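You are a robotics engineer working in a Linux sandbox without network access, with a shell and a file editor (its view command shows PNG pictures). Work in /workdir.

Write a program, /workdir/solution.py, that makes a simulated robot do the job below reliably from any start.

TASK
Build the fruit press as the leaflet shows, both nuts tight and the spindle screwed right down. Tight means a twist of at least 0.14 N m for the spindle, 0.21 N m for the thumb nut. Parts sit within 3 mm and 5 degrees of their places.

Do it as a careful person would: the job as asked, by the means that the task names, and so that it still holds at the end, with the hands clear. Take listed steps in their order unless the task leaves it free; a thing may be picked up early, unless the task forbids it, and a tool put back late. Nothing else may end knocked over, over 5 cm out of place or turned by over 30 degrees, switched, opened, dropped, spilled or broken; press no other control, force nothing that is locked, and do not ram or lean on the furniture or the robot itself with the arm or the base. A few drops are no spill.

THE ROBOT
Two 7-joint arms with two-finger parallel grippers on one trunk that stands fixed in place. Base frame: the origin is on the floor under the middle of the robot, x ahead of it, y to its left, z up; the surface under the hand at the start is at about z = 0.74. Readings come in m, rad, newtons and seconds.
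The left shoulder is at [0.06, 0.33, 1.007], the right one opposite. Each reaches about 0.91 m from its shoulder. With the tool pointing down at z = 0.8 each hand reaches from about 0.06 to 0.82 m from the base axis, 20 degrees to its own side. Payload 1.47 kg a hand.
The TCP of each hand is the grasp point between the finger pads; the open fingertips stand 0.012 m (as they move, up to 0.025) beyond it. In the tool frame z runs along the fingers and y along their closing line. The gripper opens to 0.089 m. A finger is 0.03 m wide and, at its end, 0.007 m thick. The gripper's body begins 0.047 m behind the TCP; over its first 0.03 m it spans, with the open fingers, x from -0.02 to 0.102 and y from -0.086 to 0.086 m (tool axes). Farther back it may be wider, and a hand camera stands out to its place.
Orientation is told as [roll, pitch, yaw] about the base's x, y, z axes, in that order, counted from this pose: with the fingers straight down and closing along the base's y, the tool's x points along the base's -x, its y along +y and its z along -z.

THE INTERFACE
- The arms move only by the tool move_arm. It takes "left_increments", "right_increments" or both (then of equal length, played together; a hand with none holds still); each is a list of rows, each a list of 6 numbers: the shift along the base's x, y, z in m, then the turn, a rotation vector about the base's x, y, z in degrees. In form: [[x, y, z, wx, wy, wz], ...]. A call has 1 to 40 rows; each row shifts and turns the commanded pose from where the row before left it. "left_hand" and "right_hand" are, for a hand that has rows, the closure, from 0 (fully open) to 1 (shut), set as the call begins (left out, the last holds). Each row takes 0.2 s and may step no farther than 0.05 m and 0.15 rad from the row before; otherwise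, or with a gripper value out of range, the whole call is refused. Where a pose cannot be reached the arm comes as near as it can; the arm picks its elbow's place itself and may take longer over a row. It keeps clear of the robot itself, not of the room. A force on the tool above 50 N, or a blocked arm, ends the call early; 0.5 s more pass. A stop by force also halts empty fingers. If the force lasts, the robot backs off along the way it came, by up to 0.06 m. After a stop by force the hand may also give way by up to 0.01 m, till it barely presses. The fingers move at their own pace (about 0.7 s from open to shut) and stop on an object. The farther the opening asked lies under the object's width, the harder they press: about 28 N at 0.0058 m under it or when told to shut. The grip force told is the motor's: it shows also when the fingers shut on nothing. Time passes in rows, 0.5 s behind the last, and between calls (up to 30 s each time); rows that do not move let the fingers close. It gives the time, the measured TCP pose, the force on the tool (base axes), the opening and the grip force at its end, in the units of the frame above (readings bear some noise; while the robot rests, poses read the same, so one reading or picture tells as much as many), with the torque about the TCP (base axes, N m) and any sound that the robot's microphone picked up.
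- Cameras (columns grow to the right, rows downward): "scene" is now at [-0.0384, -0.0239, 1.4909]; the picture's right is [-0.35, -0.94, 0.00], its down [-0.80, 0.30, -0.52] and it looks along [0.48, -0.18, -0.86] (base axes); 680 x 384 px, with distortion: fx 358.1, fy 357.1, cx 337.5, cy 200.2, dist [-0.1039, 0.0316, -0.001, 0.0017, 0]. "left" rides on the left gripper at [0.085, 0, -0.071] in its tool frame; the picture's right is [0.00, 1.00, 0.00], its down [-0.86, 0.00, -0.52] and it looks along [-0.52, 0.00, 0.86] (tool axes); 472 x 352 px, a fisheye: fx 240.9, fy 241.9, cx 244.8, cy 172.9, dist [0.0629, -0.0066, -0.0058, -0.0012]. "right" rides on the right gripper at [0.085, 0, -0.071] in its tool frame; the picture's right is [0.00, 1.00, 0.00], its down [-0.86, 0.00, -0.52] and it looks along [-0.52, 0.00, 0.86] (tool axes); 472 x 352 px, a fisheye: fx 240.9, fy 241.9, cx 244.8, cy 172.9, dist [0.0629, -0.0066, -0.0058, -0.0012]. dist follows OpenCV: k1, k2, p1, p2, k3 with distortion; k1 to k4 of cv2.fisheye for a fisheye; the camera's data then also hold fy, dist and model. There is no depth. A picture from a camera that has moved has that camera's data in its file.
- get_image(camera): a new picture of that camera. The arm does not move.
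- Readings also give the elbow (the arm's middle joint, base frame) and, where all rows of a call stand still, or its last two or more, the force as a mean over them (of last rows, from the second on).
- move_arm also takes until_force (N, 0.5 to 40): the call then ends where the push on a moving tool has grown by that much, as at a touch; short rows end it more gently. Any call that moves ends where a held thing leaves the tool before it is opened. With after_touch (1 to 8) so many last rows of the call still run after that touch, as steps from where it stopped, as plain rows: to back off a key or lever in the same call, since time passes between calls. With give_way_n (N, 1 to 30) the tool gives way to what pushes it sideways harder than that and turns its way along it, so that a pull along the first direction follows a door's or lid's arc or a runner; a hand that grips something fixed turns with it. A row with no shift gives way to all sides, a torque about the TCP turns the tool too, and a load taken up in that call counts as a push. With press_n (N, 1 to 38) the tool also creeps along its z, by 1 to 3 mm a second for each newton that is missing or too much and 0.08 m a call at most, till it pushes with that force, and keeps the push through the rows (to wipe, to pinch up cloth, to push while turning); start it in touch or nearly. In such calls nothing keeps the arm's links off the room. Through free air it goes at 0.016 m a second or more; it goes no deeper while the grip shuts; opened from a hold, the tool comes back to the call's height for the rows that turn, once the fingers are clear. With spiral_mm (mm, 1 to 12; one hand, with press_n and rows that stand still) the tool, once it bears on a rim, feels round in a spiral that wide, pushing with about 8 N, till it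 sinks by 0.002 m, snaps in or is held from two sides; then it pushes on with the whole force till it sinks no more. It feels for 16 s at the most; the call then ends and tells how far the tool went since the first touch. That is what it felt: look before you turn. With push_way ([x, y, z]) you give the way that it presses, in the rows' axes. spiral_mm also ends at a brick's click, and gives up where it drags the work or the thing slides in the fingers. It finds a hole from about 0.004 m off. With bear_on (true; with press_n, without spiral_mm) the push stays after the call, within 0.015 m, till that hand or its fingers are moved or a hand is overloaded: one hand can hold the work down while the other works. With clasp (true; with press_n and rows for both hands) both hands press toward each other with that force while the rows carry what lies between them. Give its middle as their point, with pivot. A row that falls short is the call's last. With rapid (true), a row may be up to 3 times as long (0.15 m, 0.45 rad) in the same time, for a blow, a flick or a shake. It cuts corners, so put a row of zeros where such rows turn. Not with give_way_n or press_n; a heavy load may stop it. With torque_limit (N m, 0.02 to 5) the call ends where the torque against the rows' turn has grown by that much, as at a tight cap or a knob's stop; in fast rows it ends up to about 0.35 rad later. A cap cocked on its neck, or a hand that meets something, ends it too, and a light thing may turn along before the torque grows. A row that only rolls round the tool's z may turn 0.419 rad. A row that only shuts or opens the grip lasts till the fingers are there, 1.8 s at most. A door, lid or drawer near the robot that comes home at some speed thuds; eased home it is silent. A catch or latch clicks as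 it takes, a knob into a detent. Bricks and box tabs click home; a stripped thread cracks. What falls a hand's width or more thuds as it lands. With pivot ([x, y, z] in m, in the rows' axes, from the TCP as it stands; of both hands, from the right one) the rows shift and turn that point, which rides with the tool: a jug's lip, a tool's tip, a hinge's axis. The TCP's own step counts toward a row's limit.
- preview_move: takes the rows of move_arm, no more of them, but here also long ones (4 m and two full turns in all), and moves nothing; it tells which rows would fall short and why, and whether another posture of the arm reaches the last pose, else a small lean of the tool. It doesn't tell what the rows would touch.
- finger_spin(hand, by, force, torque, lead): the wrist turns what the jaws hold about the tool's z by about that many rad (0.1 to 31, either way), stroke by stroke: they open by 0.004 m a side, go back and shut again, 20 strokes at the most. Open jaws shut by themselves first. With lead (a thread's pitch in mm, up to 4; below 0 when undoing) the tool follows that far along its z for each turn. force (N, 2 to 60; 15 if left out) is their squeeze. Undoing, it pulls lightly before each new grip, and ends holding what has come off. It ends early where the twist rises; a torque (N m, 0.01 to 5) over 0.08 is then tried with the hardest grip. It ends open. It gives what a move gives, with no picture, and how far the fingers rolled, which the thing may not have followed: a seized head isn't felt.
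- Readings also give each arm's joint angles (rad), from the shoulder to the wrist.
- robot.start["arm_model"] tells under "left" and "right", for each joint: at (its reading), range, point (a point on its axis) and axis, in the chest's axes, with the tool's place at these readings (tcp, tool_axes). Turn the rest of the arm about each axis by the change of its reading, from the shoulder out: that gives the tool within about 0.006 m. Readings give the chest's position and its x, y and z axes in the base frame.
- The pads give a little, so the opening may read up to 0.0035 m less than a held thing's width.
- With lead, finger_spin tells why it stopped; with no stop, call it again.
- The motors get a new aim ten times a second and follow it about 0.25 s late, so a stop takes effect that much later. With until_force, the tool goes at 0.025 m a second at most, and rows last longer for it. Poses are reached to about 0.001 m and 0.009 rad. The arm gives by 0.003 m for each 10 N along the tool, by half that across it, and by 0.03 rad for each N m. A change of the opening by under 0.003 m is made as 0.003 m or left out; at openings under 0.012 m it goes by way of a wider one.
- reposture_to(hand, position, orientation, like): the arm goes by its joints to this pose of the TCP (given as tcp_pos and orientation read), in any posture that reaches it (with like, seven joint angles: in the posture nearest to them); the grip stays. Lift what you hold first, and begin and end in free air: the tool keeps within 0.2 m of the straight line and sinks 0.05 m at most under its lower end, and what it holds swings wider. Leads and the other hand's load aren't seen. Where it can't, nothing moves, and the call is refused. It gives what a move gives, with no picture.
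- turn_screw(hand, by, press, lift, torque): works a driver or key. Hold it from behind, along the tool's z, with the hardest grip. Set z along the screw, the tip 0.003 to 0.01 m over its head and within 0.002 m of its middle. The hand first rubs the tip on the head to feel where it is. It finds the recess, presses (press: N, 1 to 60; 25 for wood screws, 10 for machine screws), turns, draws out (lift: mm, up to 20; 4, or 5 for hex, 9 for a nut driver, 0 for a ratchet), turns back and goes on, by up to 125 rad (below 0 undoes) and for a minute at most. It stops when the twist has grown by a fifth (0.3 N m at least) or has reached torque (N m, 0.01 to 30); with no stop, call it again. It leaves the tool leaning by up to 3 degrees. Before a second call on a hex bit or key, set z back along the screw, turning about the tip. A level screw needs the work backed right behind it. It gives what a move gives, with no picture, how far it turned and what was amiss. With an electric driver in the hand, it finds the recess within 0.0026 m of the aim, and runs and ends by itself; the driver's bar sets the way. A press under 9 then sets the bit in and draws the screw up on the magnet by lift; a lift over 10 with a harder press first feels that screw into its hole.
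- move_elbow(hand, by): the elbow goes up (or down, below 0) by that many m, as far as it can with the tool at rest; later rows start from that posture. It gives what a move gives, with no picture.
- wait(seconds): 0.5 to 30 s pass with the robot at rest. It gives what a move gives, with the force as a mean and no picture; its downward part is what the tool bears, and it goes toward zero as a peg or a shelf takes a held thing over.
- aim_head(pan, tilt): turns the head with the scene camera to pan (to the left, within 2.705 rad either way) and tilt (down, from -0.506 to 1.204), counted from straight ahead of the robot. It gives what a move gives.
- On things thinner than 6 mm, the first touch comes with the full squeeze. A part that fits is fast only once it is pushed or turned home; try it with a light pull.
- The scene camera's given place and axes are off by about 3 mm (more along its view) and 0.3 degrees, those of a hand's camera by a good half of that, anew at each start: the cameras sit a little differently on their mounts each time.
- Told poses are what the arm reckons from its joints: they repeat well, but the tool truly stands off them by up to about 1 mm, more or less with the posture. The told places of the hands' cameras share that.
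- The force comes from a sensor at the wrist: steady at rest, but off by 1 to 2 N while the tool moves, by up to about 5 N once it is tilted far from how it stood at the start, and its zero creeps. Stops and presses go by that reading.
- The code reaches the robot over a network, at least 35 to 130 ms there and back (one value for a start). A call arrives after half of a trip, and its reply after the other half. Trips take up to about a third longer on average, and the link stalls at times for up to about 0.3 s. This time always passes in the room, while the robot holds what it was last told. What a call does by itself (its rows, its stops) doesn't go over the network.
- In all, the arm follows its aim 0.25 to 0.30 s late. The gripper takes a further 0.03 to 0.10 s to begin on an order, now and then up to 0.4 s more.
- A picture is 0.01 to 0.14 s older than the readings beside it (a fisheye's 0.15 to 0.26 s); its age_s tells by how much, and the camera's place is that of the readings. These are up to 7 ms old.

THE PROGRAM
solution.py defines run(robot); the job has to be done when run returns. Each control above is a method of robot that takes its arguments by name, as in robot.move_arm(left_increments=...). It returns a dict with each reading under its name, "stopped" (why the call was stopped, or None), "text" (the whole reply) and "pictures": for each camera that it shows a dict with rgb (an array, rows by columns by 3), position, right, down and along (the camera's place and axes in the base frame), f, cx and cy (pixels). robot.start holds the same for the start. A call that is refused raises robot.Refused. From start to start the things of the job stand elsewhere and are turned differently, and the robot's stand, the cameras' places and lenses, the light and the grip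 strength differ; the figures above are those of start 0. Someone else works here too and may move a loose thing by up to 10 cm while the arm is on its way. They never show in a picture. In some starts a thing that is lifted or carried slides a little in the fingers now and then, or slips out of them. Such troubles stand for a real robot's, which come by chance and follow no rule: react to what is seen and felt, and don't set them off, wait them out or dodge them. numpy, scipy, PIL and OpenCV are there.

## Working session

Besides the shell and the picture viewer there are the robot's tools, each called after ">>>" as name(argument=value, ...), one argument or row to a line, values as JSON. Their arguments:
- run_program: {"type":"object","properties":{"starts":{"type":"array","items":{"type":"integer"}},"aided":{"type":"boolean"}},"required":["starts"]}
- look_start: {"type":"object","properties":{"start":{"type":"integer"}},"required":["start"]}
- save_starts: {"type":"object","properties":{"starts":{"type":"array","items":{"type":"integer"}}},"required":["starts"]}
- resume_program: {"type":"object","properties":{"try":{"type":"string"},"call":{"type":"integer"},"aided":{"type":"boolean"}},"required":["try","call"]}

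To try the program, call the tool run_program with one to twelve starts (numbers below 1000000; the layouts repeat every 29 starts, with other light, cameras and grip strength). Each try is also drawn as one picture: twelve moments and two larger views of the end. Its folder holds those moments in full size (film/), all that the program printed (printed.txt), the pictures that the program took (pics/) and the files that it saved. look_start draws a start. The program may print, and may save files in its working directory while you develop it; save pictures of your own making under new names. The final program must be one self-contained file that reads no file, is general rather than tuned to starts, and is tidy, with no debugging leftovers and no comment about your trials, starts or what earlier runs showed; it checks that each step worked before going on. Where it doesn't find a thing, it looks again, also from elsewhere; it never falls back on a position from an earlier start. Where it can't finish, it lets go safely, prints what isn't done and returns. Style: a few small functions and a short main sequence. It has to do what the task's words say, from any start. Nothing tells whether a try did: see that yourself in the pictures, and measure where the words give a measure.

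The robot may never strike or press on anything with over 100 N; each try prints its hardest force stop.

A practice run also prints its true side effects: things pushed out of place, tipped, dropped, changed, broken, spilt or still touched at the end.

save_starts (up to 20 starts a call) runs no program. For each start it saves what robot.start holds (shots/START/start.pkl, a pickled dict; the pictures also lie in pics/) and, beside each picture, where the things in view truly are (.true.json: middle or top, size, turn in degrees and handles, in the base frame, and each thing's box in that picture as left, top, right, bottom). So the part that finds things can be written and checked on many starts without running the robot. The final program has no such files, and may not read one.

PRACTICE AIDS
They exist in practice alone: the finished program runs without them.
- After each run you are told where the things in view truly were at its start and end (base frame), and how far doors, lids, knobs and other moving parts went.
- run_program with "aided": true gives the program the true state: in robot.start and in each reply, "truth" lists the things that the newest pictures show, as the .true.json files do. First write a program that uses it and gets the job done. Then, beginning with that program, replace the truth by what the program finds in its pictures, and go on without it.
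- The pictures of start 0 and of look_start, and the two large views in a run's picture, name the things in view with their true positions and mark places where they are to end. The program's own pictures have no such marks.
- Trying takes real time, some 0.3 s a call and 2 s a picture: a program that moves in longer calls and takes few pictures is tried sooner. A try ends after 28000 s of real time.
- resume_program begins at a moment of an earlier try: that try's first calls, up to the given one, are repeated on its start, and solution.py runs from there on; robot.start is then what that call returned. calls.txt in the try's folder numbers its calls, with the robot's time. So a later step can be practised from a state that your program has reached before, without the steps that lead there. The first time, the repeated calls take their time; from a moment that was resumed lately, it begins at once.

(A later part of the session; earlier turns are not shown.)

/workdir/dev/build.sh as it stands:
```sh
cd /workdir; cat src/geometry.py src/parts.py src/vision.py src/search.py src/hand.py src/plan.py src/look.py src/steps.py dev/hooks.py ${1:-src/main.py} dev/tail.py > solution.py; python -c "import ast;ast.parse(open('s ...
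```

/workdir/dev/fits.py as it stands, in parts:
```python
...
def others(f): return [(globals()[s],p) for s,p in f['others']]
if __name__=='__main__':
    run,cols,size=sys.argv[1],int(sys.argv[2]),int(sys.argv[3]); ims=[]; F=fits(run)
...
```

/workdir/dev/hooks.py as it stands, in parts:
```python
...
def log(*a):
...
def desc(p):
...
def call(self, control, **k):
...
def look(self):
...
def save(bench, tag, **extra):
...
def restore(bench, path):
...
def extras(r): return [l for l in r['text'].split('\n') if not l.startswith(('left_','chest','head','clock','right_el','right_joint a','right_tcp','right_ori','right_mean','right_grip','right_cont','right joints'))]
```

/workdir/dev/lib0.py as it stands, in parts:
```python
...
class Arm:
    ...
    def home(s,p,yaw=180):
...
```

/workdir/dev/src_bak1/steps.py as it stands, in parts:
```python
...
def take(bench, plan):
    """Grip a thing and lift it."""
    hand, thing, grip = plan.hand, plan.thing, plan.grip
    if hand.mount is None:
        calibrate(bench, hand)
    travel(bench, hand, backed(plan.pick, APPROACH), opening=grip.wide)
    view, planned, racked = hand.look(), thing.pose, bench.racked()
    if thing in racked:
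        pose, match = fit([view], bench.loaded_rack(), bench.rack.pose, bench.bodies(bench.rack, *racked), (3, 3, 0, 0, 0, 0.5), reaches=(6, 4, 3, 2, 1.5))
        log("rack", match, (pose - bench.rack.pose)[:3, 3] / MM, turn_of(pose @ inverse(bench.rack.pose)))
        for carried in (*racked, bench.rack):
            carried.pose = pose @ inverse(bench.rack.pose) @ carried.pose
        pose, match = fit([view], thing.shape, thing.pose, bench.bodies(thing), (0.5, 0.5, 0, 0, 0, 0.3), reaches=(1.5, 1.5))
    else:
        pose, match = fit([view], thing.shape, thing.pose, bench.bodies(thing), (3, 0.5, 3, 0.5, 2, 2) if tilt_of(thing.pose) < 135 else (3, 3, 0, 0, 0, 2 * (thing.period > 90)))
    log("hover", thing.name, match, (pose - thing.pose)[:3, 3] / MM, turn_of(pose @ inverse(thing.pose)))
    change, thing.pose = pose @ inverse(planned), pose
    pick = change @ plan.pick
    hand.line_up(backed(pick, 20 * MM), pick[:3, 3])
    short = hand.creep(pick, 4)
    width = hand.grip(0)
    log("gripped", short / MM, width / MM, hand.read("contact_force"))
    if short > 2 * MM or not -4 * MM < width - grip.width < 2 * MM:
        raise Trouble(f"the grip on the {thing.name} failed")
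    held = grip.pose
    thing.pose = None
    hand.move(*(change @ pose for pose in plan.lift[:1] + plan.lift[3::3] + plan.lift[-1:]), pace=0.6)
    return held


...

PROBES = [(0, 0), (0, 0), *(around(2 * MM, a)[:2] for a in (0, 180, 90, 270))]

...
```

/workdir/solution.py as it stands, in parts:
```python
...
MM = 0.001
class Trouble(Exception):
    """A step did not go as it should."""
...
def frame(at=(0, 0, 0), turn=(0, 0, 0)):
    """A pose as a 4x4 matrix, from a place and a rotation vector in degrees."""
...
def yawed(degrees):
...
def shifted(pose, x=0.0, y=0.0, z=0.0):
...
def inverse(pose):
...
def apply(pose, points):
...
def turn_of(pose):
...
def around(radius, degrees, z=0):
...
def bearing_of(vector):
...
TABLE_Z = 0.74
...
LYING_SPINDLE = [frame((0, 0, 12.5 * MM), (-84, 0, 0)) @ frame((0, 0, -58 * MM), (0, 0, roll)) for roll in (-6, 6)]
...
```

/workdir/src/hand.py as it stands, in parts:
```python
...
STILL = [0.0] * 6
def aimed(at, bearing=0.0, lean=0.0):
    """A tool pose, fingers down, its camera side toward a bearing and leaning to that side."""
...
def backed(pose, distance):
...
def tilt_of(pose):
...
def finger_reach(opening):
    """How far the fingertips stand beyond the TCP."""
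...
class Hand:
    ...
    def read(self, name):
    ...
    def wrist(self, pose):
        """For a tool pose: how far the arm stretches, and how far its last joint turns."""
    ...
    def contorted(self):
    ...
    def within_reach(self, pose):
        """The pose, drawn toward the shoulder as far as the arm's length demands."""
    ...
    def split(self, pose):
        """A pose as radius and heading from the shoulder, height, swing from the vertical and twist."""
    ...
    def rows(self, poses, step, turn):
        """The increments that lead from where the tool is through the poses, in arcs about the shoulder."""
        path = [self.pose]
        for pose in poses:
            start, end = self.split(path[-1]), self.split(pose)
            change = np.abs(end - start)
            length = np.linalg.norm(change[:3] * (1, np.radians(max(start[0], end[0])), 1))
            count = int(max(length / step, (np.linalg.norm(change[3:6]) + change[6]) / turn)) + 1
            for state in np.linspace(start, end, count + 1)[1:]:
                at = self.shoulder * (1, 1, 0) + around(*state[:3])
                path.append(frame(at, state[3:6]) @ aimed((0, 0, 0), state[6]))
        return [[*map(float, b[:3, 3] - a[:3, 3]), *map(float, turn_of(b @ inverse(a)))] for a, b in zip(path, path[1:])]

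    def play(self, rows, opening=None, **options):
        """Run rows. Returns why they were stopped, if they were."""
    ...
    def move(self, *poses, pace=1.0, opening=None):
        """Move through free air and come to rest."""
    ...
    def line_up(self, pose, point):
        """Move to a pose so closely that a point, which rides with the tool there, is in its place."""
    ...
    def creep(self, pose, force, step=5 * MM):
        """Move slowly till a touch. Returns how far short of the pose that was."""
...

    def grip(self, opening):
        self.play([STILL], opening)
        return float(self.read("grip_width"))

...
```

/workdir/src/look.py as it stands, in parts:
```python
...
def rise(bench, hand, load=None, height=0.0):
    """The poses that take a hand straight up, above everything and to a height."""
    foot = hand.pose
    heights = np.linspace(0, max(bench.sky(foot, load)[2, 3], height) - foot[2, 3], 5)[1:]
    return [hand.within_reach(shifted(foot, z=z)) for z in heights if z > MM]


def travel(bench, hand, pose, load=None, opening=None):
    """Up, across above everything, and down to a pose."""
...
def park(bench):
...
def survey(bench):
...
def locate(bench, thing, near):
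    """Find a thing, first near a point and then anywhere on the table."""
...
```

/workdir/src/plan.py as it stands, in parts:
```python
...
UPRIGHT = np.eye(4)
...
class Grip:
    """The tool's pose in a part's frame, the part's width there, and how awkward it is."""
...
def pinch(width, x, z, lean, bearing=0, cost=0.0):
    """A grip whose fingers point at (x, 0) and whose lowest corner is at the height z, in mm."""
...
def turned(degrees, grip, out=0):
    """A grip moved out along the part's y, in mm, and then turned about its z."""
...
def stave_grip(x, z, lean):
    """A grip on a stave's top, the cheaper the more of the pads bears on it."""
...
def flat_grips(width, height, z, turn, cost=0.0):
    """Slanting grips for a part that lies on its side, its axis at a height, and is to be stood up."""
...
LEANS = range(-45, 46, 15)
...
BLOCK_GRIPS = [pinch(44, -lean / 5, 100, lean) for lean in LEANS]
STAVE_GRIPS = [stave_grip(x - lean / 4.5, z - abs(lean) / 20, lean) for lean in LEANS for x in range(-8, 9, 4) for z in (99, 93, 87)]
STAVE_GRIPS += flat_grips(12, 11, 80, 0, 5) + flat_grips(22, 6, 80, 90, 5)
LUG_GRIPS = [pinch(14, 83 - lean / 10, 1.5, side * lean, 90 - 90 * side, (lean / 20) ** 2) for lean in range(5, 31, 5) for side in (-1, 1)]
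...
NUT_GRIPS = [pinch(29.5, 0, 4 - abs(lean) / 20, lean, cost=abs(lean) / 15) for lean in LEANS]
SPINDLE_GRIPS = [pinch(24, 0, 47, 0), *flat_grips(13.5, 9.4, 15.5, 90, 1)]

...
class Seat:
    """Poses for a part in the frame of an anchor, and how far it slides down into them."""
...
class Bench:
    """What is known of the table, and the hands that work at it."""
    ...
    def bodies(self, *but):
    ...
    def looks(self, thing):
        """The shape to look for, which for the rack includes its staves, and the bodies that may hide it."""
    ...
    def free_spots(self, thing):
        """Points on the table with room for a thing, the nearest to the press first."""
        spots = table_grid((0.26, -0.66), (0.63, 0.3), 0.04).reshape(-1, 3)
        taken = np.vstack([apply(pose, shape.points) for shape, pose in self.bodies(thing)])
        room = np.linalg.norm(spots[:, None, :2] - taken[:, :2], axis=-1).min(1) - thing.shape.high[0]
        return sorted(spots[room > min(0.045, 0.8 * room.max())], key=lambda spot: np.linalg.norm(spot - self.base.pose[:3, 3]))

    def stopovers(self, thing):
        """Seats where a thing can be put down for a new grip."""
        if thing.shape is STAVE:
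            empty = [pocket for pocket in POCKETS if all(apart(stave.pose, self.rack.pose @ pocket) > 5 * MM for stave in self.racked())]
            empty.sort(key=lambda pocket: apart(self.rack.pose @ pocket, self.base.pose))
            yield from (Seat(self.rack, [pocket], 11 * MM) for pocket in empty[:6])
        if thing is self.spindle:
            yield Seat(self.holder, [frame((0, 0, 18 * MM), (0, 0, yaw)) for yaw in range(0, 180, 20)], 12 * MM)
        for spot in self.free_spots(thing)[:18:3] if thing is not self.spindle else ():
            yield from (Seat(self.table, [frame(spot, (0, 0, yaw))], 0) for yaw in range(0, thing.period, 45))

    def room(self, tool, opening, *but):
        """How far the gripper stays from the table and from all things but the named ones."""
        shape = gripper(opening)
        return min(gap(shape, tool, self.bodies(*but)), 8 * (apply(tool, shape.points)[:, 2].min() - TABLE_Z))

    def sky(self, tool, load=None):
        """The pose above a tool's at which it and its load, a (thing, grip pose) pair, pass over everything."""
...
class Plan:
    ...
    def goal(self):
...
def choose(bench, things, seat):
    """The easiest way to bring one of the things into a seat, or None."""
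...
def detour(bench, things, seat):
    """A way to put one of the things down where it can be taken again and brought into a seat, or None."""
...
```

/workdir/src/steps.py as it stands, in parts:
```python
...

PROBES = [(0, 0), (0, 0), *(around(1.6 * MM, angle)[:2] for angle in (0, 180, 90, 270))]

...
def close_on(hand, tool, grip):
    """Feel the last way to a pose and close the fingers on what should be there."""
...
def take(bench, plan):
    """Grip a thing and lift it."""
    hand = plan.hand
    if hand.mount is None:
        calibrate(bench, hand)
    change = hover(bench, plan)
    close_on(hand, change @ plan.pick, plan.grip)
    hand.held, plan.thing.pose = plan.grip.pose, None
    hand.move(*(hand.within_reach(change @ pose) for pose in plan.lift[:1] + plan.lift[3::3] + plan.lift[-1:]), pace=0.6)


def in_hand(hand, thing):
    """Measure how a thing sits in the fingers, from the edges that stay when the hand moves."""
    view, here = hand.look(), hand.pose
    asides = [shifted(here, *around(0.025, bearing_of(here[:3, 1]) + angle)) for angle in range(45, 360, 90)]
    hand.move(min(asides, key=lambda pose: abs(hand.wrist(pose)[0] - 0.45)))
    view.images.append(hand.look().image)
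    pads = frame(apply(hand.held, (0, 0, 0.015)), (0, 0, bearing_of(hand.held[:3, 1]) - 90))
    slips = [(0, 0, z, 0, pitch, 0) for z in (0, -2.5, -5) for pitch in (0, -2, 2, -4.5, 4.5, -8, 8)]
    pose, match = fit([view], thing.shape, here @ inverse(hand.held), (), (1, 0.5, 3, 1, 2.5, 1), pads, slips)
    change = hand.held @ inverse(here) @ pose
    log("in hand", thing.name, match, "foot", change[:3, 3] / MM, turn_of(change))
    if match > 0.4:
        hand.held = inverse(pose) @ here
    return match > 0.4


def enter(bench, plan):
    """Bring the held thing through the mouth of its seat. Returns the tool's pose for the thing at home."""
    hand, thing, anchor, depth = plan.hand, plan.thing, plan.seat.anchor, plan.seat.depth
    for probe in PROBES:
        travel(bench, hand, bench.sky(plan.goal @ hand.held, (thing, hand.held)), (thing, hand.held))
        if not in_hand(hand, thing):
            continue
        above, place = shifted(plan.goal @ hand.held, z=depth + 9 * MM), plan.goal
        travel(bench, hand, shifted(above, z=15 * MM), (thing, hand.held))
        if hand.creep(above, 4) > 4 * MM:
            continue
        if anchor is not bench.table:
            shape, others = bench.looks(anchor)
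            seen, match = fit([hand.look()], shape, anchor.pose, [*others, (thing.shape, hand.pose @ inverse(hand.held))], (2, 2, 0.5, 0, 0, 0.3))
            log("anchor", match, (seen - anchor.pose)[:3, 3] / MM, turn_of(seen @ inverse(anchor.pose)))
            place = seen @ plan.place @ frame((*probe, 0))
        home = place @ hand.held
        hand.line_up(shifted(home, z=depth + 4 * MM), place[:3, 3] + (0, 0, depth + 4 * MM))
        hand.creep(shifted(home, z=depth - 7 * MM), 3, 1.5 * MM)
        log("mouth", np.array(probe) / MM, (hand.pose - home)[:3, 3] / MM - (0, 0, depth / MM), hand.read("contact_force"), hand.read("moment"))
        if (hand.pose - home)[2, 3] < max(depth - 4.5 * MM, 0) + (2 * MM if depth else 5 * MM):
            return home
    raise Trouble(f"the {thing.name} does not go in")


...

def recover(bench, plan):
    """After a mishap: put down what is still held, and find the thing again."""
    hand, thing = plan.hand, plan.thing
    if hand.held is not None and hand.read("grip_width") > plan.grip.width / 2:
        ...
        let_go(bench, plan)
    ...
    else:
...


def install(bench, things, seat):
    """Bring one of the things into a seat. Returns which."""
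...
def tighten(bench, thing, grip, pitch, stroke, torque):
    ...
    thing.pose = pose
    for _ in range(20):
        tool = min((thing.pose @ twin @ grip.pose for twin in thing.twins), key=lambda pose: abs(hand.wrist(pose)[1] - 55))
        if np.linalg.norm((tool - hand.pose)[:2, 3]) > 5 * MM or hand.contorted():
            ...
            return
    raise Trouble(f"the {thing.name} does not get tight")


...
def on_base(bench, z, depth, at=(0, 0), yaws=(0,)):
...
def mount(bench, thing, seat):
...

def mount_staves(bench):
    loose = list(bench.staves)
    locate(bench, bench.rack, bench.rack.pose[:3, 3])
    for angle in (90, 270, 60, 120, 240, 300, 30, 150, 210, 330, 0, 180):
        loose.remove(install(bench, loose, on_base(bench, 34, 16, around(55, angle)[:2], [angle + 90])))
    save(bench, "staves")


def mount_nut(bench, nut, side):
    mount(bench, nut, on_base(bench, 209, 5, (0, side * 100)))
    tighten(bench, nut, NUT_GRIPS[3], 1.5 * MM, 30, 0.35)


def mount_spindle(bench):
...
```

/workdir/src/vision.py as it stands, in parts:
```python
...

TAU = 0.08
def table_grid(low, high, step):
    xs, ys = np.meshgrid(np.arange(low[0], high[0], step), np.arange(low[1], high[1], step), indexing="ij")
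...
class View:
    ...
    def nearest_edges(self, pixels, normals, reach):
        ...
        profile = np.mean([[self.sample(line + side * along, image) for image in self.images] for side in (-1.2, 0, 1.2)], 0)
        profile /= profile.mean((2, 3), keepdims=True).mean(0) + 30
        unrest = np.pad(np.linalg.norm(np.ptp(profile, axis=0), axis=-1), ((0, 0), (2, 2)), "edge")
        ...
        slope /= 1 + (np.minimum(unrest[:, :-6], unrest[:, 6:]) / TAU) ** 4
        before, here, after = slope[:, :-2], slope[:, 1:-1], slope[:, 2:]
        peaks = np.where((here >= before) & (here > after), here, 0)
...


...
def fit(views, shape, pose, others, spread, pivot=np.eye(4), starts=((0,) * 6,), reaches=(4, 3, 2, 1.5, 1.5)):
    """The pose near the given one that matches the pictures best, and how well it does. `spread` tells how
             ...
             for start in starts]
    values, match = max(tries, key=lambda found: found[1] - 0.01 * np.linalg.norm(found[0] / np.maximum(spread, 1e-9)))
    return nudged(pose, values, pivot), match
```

View /workdir/dev/a.png

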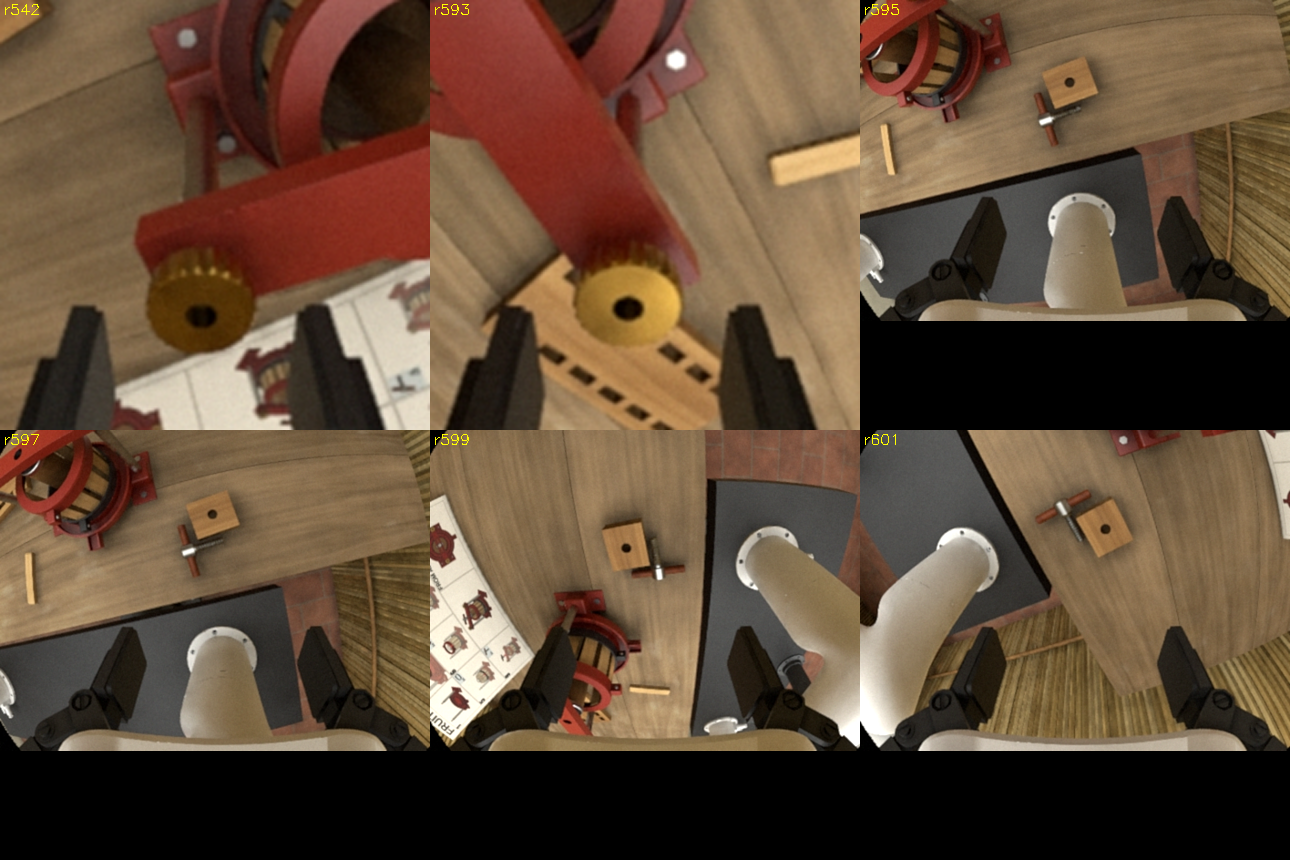

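```bash
cd /workdir && python - <<'E'
def sub(p,a,b):
    s=open(p).read(); assert a in s,(p,a); open(p,'w').write(s.replace(a,b))
p='src/vision.py'; s=open(p).read()
old=s[s.index("        profile /= profile.mean"):s.index("        before, here, after = slope")]
new='''        slopes = np.linalg.norm(profile[:, :, 2:] - profile[:, :, :-2], axis=-1) / (profile.mean((2, 3))[..., None] + 30)
        slope = 1 / np.mean(1 / (slopes + 1e-4), 0)
'''
open(p,'w').write(s.replace(old,new).replace("TAU = 0.08\n",""))
sub(p,"""    values, match = max(tries, key=lambda found: found[1] - 0.01 * np.linalg.norm(found[0] / np.maximum(spread, 1e-9)))
""","""    values, match = max(tries, key=lambda found: found[1] + 0.06 * (found is tries[0]))
""")
p='src/hand.py'
sub(p,"""                path.append(frame(at, state[3:6]) @ aimed((0, 0, 0), state[6]))""","""                path.append(self.within_reach(frame(at, state[3:6]) @ aimed((0, 0, 0), state[6])))""")
sub(p,"""    def grip(self, opening):""","""    def feel_in(self):
        \"\"\"Press down and feel round in a spiral for the hole.\"\"\"
        self.play([STILL] * 2, press_n=9, spiral_mm=3.5, push_way=[0, 0, -1])

    def grip(self, opening):""")
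p='src/plan.py'
sub(p,"""STAVE_GRIPS = [stave_grip(x - lean / 4.5, z - abs(lean) / 20, lean) for lean in LEANS for x in range(-8, 9, 4) for z in (99, 93, 87)]
""","""STAVE_GRIPS = [stave_grip(x - lean / 4.5, z - abs(lean) / 20, lean) for lean in (-15, 0, 15) for x in range(-8, 9, 4) for z in (99, 93, 87)]
STAVE_GRIPS += [turned(90, pinch(22, -lean / 4.5, 87, lean, cost=2)) for lean in (-15, 0, 15)]
""")
sub(p,"""SPINDLE_GRIPS = [pinch(24, 0, 47, 0), *flat_grips(13.5, 9.4, 15.5, 90, 1)]""",
"""HANDLE_GRIPS = [Grip(frame((x * MM, 0, 57.5 * MM), (-90, 0, 0)) @ backed(yawed(roll), finger_reach(0.0136) - 5 * MM), 13.6 * MM, 5)
                for x in (-30, 30) for roll in (0, 180)]
SPINDLE_GRIPS = [pinch(24, 0, 47, 0), *flat_grips(13.5, 9.4, 15.5, 90, 1), *HANDLE_GRIPS]""")
s=open(p).read()
old=s[s.index("        if thing is self.spindle:\n"):s.index("    def room(")]
new='''        rest, turn = (LYING_SPINDLE[0], 360) if thing is self.spindle else (UPRIGHT, thing.period)
        for spot, yaw in itertools.product(self.free_spots(thing)[:18:3], range(0, turn, 45)):
            yield Seat(self.table, [frame(spot, (0, 0, yaw)) @ rest], 0)

'''
open(p,'w').write(s.replace(old,new))
p='src/steps.py'; s=open(p).read()
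old=s[s.index("def in_hand("):s.index("def recover(")]
new='''def in_hand(hand, thing):
    """Measure how a thing sits in the fingers, from the edges that stay when the hand moves."""
    view, here = hand.look(), hand.pose
    for turn in (-40, 40):
        hand.move(shifted(here, *around(0.035, bearing_of(hand.shoulder - here[:3, 3]) + turn + 180 * (hand.wrist(here)[0] < 0.3))))
        view.images.append(hand.look().image)
    pads = frame(apply(hand.held, (0, 0, 0.015)), (0, 0, bearing_of(hand.held[:3, 1]) - 90))
    slips = [(0, 0, z, 0, pitch, 0) for z in (0, -2.5, -5) for pitch in (0, -2, 2, -4.5, 4.5, -8, 8)]
    pose, match = fit([view], thing.shape, here @ inverse(hand.held), (), (1, 0.5, 2, 1, 2, 1), pads, slips)
    change = hand.held @ inverse(here) @ pose
    log("in hand", thing.name, match, "foot", change[:3, 3] / MM, turn_of(change), true_gap(hand, thing, pose, here))
    if match > 0.4:
        hand.held = inverse(pose) @ here
    return match > 0.4


def lower(hand, home, depth, point):
    """Lower the held thing through the mouth of its seat till it bears. Tells whether it got home."""
    hand.line_up(shifted(home, z=depth + 4 * MM), point + (0, 0, depth + 4 * MM))
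    hand.creep(shifted(home, z=depth - 8 * MM), 3, 1.5 * MM)
    log("mouth", (hand.pose - home)[:3, 3] / MM - (0, 0, depth / MM), hand.read("contact_force"))
    if 0 < depth < 8 * MM:
        hand.feel_in()
        log("felt", (hand.pose - home)[:3, 3] / MM, hand.read("contact_force"), hand.latest["stopped"], extras(hand.latest))
        return (hand.pose - home)[2, 3] < 1.5 * MM
    if depth and (hand.pose - home)[2, 3] < depth - 5 * MM:
        hand.creep(shifted(home, z=-4 * MM), 8, 3 * MM)
    log("touch", (hand.pose - home)[:3, 3] / MM, hand.read("contact_force"), hand.read("grip_width") / MM)
    return (hand.pose - home)[2, 3] < 5 * MM


def enter(bench, plan):
    """Bring the held thing into its seat."""
    hand, thing, anchor, depth = plan.hand, plan.thing, plan.seat.anchor, plan.seat.depth
    for probe in PROBES:
        travel(bench, hand, bench.sky(plan.goal @ hand.held, (thing, hand.held)), (thing, hand.held))
        if not in_hand(hand, thing):
            continue
        above, place = shifted(plan.goal @ hand.held, z=depth + 9 * MM), plan.goal
        travel(bench, hand, shifted(above, z=15 * MM), (thing, hand.held))
        if hand.creep(above, 4) > 4 * MM:
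            continue
        if anchor is not bench.table:
            shape, others = bench.looks(anchor)
            seen, match = fit([hand.look()], shape, anchor.pose, [*others, (thing.shape, hand.pose @ inverse(hand.held))], (2, 2, 0.5, 0, 0, 0.3))
            log("anchor", match, (seen - anchor.pose)[:3, 3] / MM, turn_of(seen @ inverse(anchor.pose)))
            place = seen @ plan.place @ frame((*probe, 0))
        if lower(hand, place @ hand.held, depth, place[:3, 3]):
            return
    raise Trouble(f"the {thing.name} does not go in")


def let_go(bench, plan):
    hand = plan.hand
    hand.held = None
    hand.grip(plan.grip.loose)
    hand.move(backed(hand.pose, 0.04) if plan.thing is bench.spindle else shifted(hand.pose, z=0.04), pace=0.6)


def put(bench, plan):
    """Bring the held thing home, let go and see that it sits there."""
    hand, thing = plan.hand, plan.thing
    enter(bench, plan)
    let_go(bench, plan)
    thing.pose = plan.goal
    pose, match = fit([hand.look()], thing.shape, thing.pose, bench.bodies(thing), (1.5, 1.5, 3, 1, 1, 1), thing.middle)
    log("placed", match, (pose - thing.pose)[:3, 3] / MM, turn_of(pose @ inverse(thing.pose)))


'''
s=s.replace(old,new)
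s=s.replace("around(1.6 * MM","around(2 * MM")
s=s.replace("hand.move(*(hand.within_reach(change @ pose) for pose in","hand.move(*(change @ pose for pose in")
old=s[s.index("    for _ in range(20):\n        tool = min"):s.index("    raise Trouble(f\"the {thing.name} does not get tight")]
new='''    for _ in range(LIMIT):
        tool = min((thing.pose @ twin @ grip.pose for twin in thing.twins), key=lambda pose: abs(hand.wrist(pose)[1] - 55))
        if np.linalg.norm((tool - hand.pose)[:2, 3]) > 5 * MM or hand.contorted():
            travel(bench, hand, backed(tool, 28 * MM), opening=grip.wide)
        close_on(hand, tool, grip)
        by = stroke or np.radians(hand.wrist(tool)[1] + 125)
        reply = hand.call("finger_spin", hand=hand.side, by=by, lead=pitch / MM, torque=torque, force=20)
        rolled = reply["fingers rolled"]
        thing.pose = thing.pose @ frame((0, 0, -pitch * rolled / (2 * np.pi)), (0, 0, -np.degrees(rolled)))
        log("spun", by, hand.wrist(hand.pose)[1], (thing.pose[2, 3] - TABLE_Z) / MM, (hand.pose @ inverse(grip.pose))[2, 3] / MM - 740, reply["stopped"], extras(reply))
        hand.move(backed(hand.pose, 28 * MM), opening=grip.wide)
        pose, match = fit([hand.look()], thing.shape, thing.pose, bench.bodies(thing), (0.3, 0.3, 3, 0, 0, 8 * (thing.period > 90)), thing.middle)
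        log("now", match, (pose - thing.pose)[:3, 3] / MM, turn_of(pose @ inverse(thing.pose)))
        thing.pose = shifted(thing.pose, z=(pose - thing.pose)[2, 3])
        if reply["stopped"] or len(extras(reply)) > 3:
            return
    return
'''
s=s.replace(old,"    LIMIT = 4 if stroke else 14\n"+new)
old=s[s.index("def mount_staves"):s.index("def mount_nut")]
new='''def mount_staves(bench):
    """The slots by the posts take a stave held by its edges, so two end staves are freed first."""
    loose = list(bench.staves)
    locate(bench, bench.rack, bench.rack.pose[:3, 3])
    for angle in (0, 30, 90, 270, 60, 330, 300, 120, 150, 180, 210, 240):
        choice = loose if angle > 30 else [stave for stave in loose if bench.staves.index(stave) in (2, 3, 8, 9)]
        loose.remove(install(bench, choice, on_base(bench, 34, 16, around(55, angle)[:2], [angle + 90])))
    save(bench, "staves")


'''
s=s.replace(old,new)
open(p,'w').write(s)
p='src/look.py'
sub(p,"return [hand.within_reach(shifted(foot, z=z)) for z in heights if z > MM]","return [shifted(foot, z=z) for z in heights if z > MM]")
open('dev/hooks.py','a').write('''
def true_gap(hand, thing, pose, here):
    mid = (hand.pose @ inverse(here) @ pose @ thing.middle)[:3, 3]
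    t = [t for t in hand.latest.get('truth') or [] if thing.name.split()[-1] in t['name']]
    if not t: return ''
    t = min(t, key=lambda t: np.linalg.norm(t['centre'] - mid))
    return 'TRUE %s tilt %s/%.1f' % (pose[:3, :3].T @ (t['centre'] - mid) * 1000, t.get('tilt'), 180 - tilt_of(pose))
''')
E
sh dev/build.sh; cat > dev/off.py <<'E'
import sys; sys.path.insert(0,'/workdir')
import solution as S
from solution import *
import builtins, glob
print=builtins.print
S.print=lambda *a,**k: builtins.print(*a)
class R: start={}
def bench_of(path):
    b=Bench(R); restore(b,path); return b
def sim(b,things,seat,verbose=True):
    out=[]
    for _ in range(3):
        t=time.time(); p=choose(b,things,seat) or detour(b,things,seat)
        if p is None: return None,out+['NONE']
        out.append(desc(p)+' w%.0f'%(p.grip.width*1000)+(' ->%s %s'%(p.seat.anchor.name,p.goal[:2,3]) if p.seat is not seat else '')+' %.1fs'%(time.time()-t)); p.thing.pose=p.goal; b.busy=p.hand
        if p.seat is seat: return p.thing,out
        things=[p.thing]
def whole(b,only=None):
    def one(things,seat,tag):
        th,out=sim(b,things,seat)
        if th is None: things[0].pose=seat.anchor.pose@seat.places[0]
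        if only is None or len(out)>1 or th is None or things[0].name in only: print('  ',things[0].name,tag,' || '.join(out))
        return th or things[0]
    one([b.plate],on_base(b,34,16),''); one([b.block],on_base(b,48,28),'')
    loose=list(b.staves)
    for a in (0, 30, 90, 270, 60, 330, 300, 120, 150, 180, 210, 240):
        ch=loose if a>30 else [s for s in loose if b.staves.index(s) in (2,3,8,9)]
        loose.remove(one(ch,on_base(b,34,16,around(55,a)[:2],[a+90]),a))
    one([b.black_hoop],on_base(b,50,94),''); one([b.red_hoop],on_base(b,126,18),''); one([b.bar],on_base(b,184,30,yaws=[90]),'')
    one([b.nuts[0]],on_base(b,209,5,(0,-100)),''); one([b.nuts[1]],on_base(b,209,5,(0,100)),'')
    one([b.spindle],on_base(b,196,4,yaws=range(0,180,20)),'')
if __name__=='__main__':
    for r in sys.argv[2:]:
        print(r); whole(bench_of(r+'/state_survey.pkl'),None if sys.argv[1]=='all' else sys.argv[1].split(','))
E
cd /tmp; (OMP_NUM_THREADS=1 python /workdir/dev/off.py spindle 019_start0 019_start1 > /tmp/o0 & OMP_NUM_THREADS=1 python /workdir/dev/off.py all 019_start2 019_start3 > /tmp/o1; wait); cat /tmp/o0 /tmp/o1
```

```text
019_start0
   spindle  r x-0 z16 lean-55 c2.5 tw-4/77 st0.25 w14 1.1s
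019_start1
   spindle  l x-30 z58 lean-0 c5.0 tw80/71 st0.61 w14 ->table [ 0.26 -0.12] 4.5s || l x-0 z15 lean45 c2.0 tw-49/-90 st0.26 w14 1.1s
019_start2
   plate  r x0 z17 lean0 c0.0 tw3/3 st0.48 w24 4.3s
   block  r x0 z100 lean0 c0.0 tw-6/3 st0.26 w44 0.1s
   stave 0 r x0 z99 lean0 c1.7 tw52/66 st0.62 w12 4.1s
   stave 30 r x-4 z99 lean0 c1.7 tw63/-88 st0.62 w12 3.6s
   stave 90 r x0 z87 lean-15 c2.1 tw-43/61 st0.59 w22 1.3s
   stave 270 r x0 z87 lean0 c2.0 tw-25/69 st0.61 w22 1.0s
   stave 60 r x0 z99 lean0 c1.7 tw55/-61 st0.60 w12 1.4s
   stave 330 r x-4 z99 lean0 c1.7 tw63/38 st0.54 w12 2.9s
   stave 300 r x0 z99 lean0 c1.7 tw57/10 st0.58 w12 1.3s
   stave 120 r x-4 z99 lean0 c1.7 tw60/-4 st0.56 w12 2.1s
   stave 150 l x4 z99 lean0 c1.7 tw110/-70 st0.52 w12 2.4s
   stave 180 l x4 z99 lean0 c1.7 tw113/-38 st0.53 w12 2.1s
   stave 210 l x4 z99 lean0 c1.7 tw-60/-7 st0.56 w12 1.7s
   stave 240 l x0 z99 lean0 c1.7 tw-64/23 st0.54 w12 1.1s
   black hoop  l x82 z2 lean10 c0.3 tw59/-122 st0.29 w14 0.5s
   red hoop  r x-49 z9 lean0 c0.0 tw-28/26 st0.42 w18 1.9s
   crossbar  r x0 z3 lean0 c0.0 tw39/63 st0.32 w32 0.1s
   thumb nut  r x0 z4 lean0 c0.0 tw-4/-0 st0.35 w30 0.1s
   thumb nut  r x0 z4 lean0 c0.0 tw7/-7 st0.21 w30 0.1s
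   spindle  r x30 z58 lean-0 c5.0 tw-80/-8 st0.24 w14 ->table [ 0.62 -0.28] 9.0s || r x-0 z16 lean-55 c2.5 tw67/-58 st0.50 w14 4.7s
019_start3
   plate  r x0 z17 lean0 c0.0 tw1/-4 st0.31 w24 4.1s
   block  r x0 z100 lean0 c0.0 tw-3/-4 st0.61 w44 0.1s
   stave 0 r x0 z99 lean0 c1.7 tw35/73 st0.58 w12 2.3s
   stave 30 r x3 z98 lean-15 c2.5 tw33/102 st0.61 w12 2.6s
   stave 90 l x0 z87 lean0 c2.0 tw-3/-46 st0.48 w22 1.7s
   stave 270 l x0 z87 lean-15 c2.1 tw16/-42 st0.43 w22 0.8s
   stave 60 l x0 z99 lean0 c1.7 tw87/13 st0.55 w12 1.2s
   stave 330 r x-4 z99 lean0 c1.7 tw33/46 st0.60 w12 1.6s
   stave 300 r x0 z99 lean0 c1.7 tw42/17 st0.60 w12 0.6s
   stave 120 r x-4 z99 lean0 c1.7 tw40/4 st0.62 w12 2.2s
   stave 150 r x-4 z99 lean0 c1.7 tw32/36 st0.63 w12 2.6s
   stave 180 l x4 z99 lean0 c1.7 tw90/-39 st0.55 w12 2.3s
   stave 210 l x3 z98 lean-15 c2.5 tw97/-9 st0.56 w12 1.6s
   stave 240 l x4 z87 lean0 c0.7 tw-83/-75 st0.55 w12 ->rack [0.55 0.05] 2.8s || r x0 z99 lean0 c1.7 tw37/-45 st0.55 w12 1.4s
   black hoop  r x82 z2 lean10 c0.3 tw43/-16 st0.57 w14 0.3s
   red hoop  r x-28 z9 lean0 c0.0 tw-7/17 st0.47 w18 1.9s
   crossbar  r x50 z3 lean30 c2.1 tw44/64 st0.45 w32 4.4s
   thumb nut  r x0 z4 lean0 c0.0 tw1/7 st0.46 w30 0.0s
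   thumb nut  r x0 z4 lean0 c0.0 tw-4/0 st0.33 w30 0.1s
   spindle  r x0 z47 lean0 c0.0 tw76/1 st0.24 w24 0.1s
```

```bash
cd /workdir && sed -i 's/table_grid((0.26, -0.66), (0.63, 0.3), 0.04)/table_grid((0.29, -0.66), (0.63, 0.3), 0.04)/' src/plan.py && cat > dev/m_end.py <<'E'


def run(robot):
    bench = Bench(robot)
    survey(bench)
    save(bench, "survey")
    mount(bench, bench.plate, on_base(bench, 34, 16))
    mount(bench, bench.block, on_base(bench, 48, 28))
    mount(bench, bench.bar, on_base(bench, 184, 30, yaws=[90]))
    mount_nut(bench, bench.nuts[0], -1)
    mount_spindle(bench)
    bench.right.call("aim_head", pan=2.0, tilt=0)
    park(bench)
E
sh dev/build.sh dev/m_end.py
```

```text
(no output)
```

>>> run_program(
  starts=[3,4,5,6],
  aided=true,
)

```text
start 3: the program ran to its end; ended at 632 s after 253 calls; force stops 0; side effects: none; picture: runs/020_start3/film.png
truly, at the start (base frame, m): stave middle [0.58, 0.183, 0.801], turned -105.0 degrees; stave middle [0.64, 0.132, 0.801], turned -105.0 degrees; stave middle [0.553, 0.085, 0.801], turned -105.0 degrees; stave middle [0.623, 0.066, 0.801], turned -105.0 degrees; stave middle [0.658, 0.197, 0.801], turned -105.0 degrees; stave middle [0.562, 0.118, 0.801], turned -105.0 degrees; stave middle [0.614, 0.033, 0.801], turned -105.0 degrees; stave middle [0.544, 0.052, 0.801], turned -105.0 degrees; stave middle [0.649, 0.165, 0.801], turned -105.0 degrees; stave middle [0.589, 0.216, 0.801], turned -105.0 degrees; stave middle [0.632, 0.099, 0.801], turned -105.0 degrees; stave middle [0.571, 0.151, 0.801], turned -105.0 degrees; black hoop middle [0.393, 0.116, 0.749], turned -75.0 degrees; red top hoop middle [0.609, -0.37, 0.75], turned 133.0 degrees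; pressing plate middle [0.385, -0.529, 0.761], turned 82.0 degrees; pressing block middle [0.66, -0.64, 0.806], turned 135.0 degrees
truly, at the end (base frame, m): stave middle [0.58, 0.183, 0.801], turned -105.0 degrees; stave middle [0.64, 0.132, 0.801], turned -105.0 degrees; stave middle [0.553, 0.085, 0.801], turned -105.0 degrees; stave middle [0.623, 0.066, 0.801], turned -105.0 degrees; stave middle [0.658, 0.197, 0.801], turned -105.0 degrees; stave middle [0.562, 0.118, 0.801], turned -105.0 degrees; stave middle [0.614, 0.033, 0.801], turned -105.0 degrees; stave middle [0.544, 0.052, 0.801], turned -105.0 degrees; stave middle [0.649, 0.165, 0.801], turned -105.0 degrees; stave middle [0.589, 0.216, 0.801], turned -105.0 degrees; stave middle [0.632, 0.099, 0.801], turned -105.0 degrees; stave middle [0.571, 0.151, 0.801], turned -105.0 degrees; black hoop middle [0.393, 0.116, 0.749], turned -75.0 degrees; red top hoop middle [0.609, -0.37, 0.75], turned 133.0 degrees; pressing plate middle [0.516, -0.17, 0.795], turned 127.0 degrees; pressing block middle [0.516, -0.169, 0.854], turned -180.0 degrees
CRASH Trouble('the spindle is nowhere to be seen')

start 4: the program ran to its end; ended at 349 s after 173 calls; force stops 0; side effects: none; picture: runs/020_start4/film.png
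truly, at the start (base frame, m): stave middle [0.501, 0.054, 0.801], turned -96.0 degrees; stave middle [0.569, 0.013, 0.801], turned -96.0 degrees; stave middle [0.49, -0.047, 0.801], turned -96.0 degrees; stave middle [0.562, -0.055, 0.801], turned -96.0 degrees; stave middle [0.576, 0.08, 0.801], turned -96.0 degrees; stave middle [0.494, -0.013, 0.801], turned -96.0 degrees; stave middle [0.558, -0.089, 0.801], turned -96.0 degrees; stave middle [0.487, -0.081, 0.801], turned -96.0 degrees; stave middle [0.573, 0.047, 0.801], turned -96.0 degrees; stave middle [0.505, 0.088, 0.801], turned -96.0 degrees; stave middle [0.565, -0.021, 0.801], turned -96.0 degrees; stave middle [0.498, 0.021, 0.801], turned -96.0 degrees; black hoop middle [0.315, 0.037, 0.749], turned -66.0 degrees; red top hoop middle [0.486, -0.498, 0.75], turned -96.0 degrees; pressing plate middle [0.243, -0.799, 0.761], turned -30.0 degrees; pressing block middle [0.371, -0.646, 0.806], turned 156.0 degrees
truly, at the end (base frame, m): stave middle [0.501, 0.054, 0.801], turned -96.0 degrees; stave middle [0.569, 0.013, 0.801], turned -96.0 degrees; stave middle [0.49, -0.047, 0.801], turned -96.0 degrees; stave middle [0.562, -0.055, 0.801], turned -96.0 degrees; stave middle [0.576, 0.08, 0.801], turned -96.0 degrees; stave middle [0.494, -0.013, 0.801], turned -96.0 degrees; stave middle [0.558, -0.089, 0.801], turned -96.0 degrees; stave middle [0.487, -0.081, 0.801], turned -96.0 degrees; stave middle [0.573, 0.047, 0.801], turned -96.0 degrees; stave middle [0.505, 0.088, 0.801], turned -96.0 degrees; stave middle [0.565, -0.021, 0.801], turned -96.0 degrees; stave middle [0.498, 0.021, 0.801], turned -96.0 degrees; black hoop middle [0.315, 0.037, 0.749], turned -66.0 degrees; red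 top hoop middle [0.486, -0.498, 0.75], turned -96.0 degrees; pressing plate middle [0.417, -0.27, 0.795], turned 45.0 degrees; pressing block middle [0.417, -0.269, 0.854], turned -143.0 degrees
CRASH Refused('it found no way there; nothing moved')

start 5: the program ran to its end; ended at 700 s after 332 calls; force stops 0; side effects: none; picture: runs/020_start5/film.png
truly, at the start (base frame, m): stave middle [0.554, 0.165, 0.801], turned -105.0 degrees; stave middle [0.614, 0.113, 0.801], turned -105.0 degrees; stave middle [0.527, 0.066, 0.801], turned -105.0 degrees; stave middle [0.597, 0.047, 0.801], turned -105.0 degrees; stave middle [0.632, 0.179, 0.801], turned -105.0 degrees; stave middle [0.536, 0.099, 0.801], turned -105.0 degrees; stave middle [0.588, 0.015, 0.801], turned -105.0 degrees; stave middle [0.518, 0.033, 0.801], turned -105.0 degrees; stave middle [0.623, 0.146, 0.801], turned -105.0 degrees; stave middle [0.563, 0.197, 0.801], turned -105.0 degrees; stave middle [0.606, 0.08, 0.801], turned -105.0 degrees; stave middle [0.545, 0.132, 0.801], turned -105.0 degrees; black hoop middle [0.392, 0.107, 0.749], turned -91.0 degrees; red top hoop middle [0.507, -0.334, 0.75], turned -170.0 degrees; pressing plate middle [0.394, -0.68, 0.761], turned 129.0 degrees; pressing block middle [0.482, -0.503, 0.806], turned -90.0 degrees
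truly, at the end (base frame, m): stave middle [0.554, 0.165, 0.801], turned -105.0 degrees; stave middle [0.614, 0.113, 0.801], turned -105.0 degrees; stave middle [0.527, 0.066, 0.801], turned -105.0 degrees; stave middle [0.597, 0.047, 0.801], turned -105.0 degrees; stave middle [0.632, 0.179, 0.801], turned -105.0 degrees; stave middle [0.536, 0.099, 0.801], turned -105.0 degrees; stave middle [0.588, 0.015, 0.801], turned -105.0 degrees; stave middle [0.518, 0.033, 0.801], turned -105.0 degrees; stave middle [0.623, 0.146, 0.801], turned -105.0 degrees; stave middle [0.563, 0.197, 0.801], turned -105.0 degrees; stave middle [0.606, 0.08, 0.801], turned -105.0 degrees; stave middle [0.545, 0.132, 0.801], turned -105.0 degrees; black hoop middle [0.392, 0.107, 0.749], turned -91.0 degrees; red top hoop middle [0.507, -0.334, 0.75], turned -170.0 degrees; pressing plate middle [0.467, -0.119, 0.795], turned -157.0 degrees; pressing block middle [0.467, -0.118, 0.854], turned -45.0 degrees
CRASH Trouble('the spindle could not be put in its place')

start 6: the program ran to its end; ended at 831 s after 349 calls; force stops 0; side effects: none; picture: runs/020_start6/film.png
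truly, at the start (base frame, m): stave middle [0.499, 0.04, 0.801], turned -89.0 degrees; stave middle [0.571, 0.007, 0.801], turned -89.0 degrees; stave middle [0.501, -0.062, 0.801], turned -89.0 degrees; stave middle [0.573, -0.061, 0.801], turned -89.0 degrees; stave middle [0.57, 0.075, 0.801], turned -89.0 degrees; stave middle [0.5, -0.028, 0.801], turned -89.0 degrees; stave middle [0.573, -0.095, 0.801], turned -89.0 degrees; stave middle [0.501, -0.096, 0.801], turned -89.0 degrees; stave middle [0.571, 0.041, 0.801], turned -89.0 degrees; stave middle [0.498, 0.074, 0.801], turned -89.0 degrees; stave middle [0.572, -0.027, 0.801], turned -89.0 degrees; stave middle [0.5, 0.006, 0.801], turned -89.0 degrees; black hoop middle [0.378, 0.028, 0.749], turned -93.0 degrees; red top hoop middle [0.498, -0.502, 0.75], turned -86.0 degrees; pressing plate middle [0.454, -0.764, 0.761], turned -168.0 degrees; pressing block middle [0.313, -0.615, 0.806], turned 40.0 degrees
truly, at the end (base frame, m): stave middle [0.499, 0.04, 0.801], turned -89.0 degrees; stave middle [0.571, 0.007, 0.801], turned -89.0 degrees; stave middle [0.501, -0.062, 0.801], turned -89.0 degrees; stave middle [0.573, -0.061, 0.801], turned -89.0 degrees; stave middle [0.57, 0.075, 0.801], turned -89.0 degrees; stave middle [0.5, -0.028, 0.801], turned -89.0 degrees; stave middle [0.573, -0.095, 0.801], turned -89.0 degrees; stave middle [0.501, -0.096, 0.801], turned -89.0 degrees; stave middle [0.571, 0.041, 0.801], turned -89.0 degrees; stave middle [0.498, 0.074, 0.801], turned -89.0 degrees; stave middle [0.572, -0.027, 0.801], turned -89.0 degrees; stave middle [0.5, 0.006, 0.801], turned -89.0 degrees; black hoop middle [0.378, 0.028, 0.749], turned -93.0 degrees; red top hoop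 middle [0.498, -0.502, 0.75], turned -86.0 degrees; pressing plate middle [0.416, -0.269, 0.795], turned -108.0 degrees; pressing block middle [0.416, -0.269, 0.854], turned 99.0 degrees
CRASH Trouble('the spindle could not be put in its place')
```

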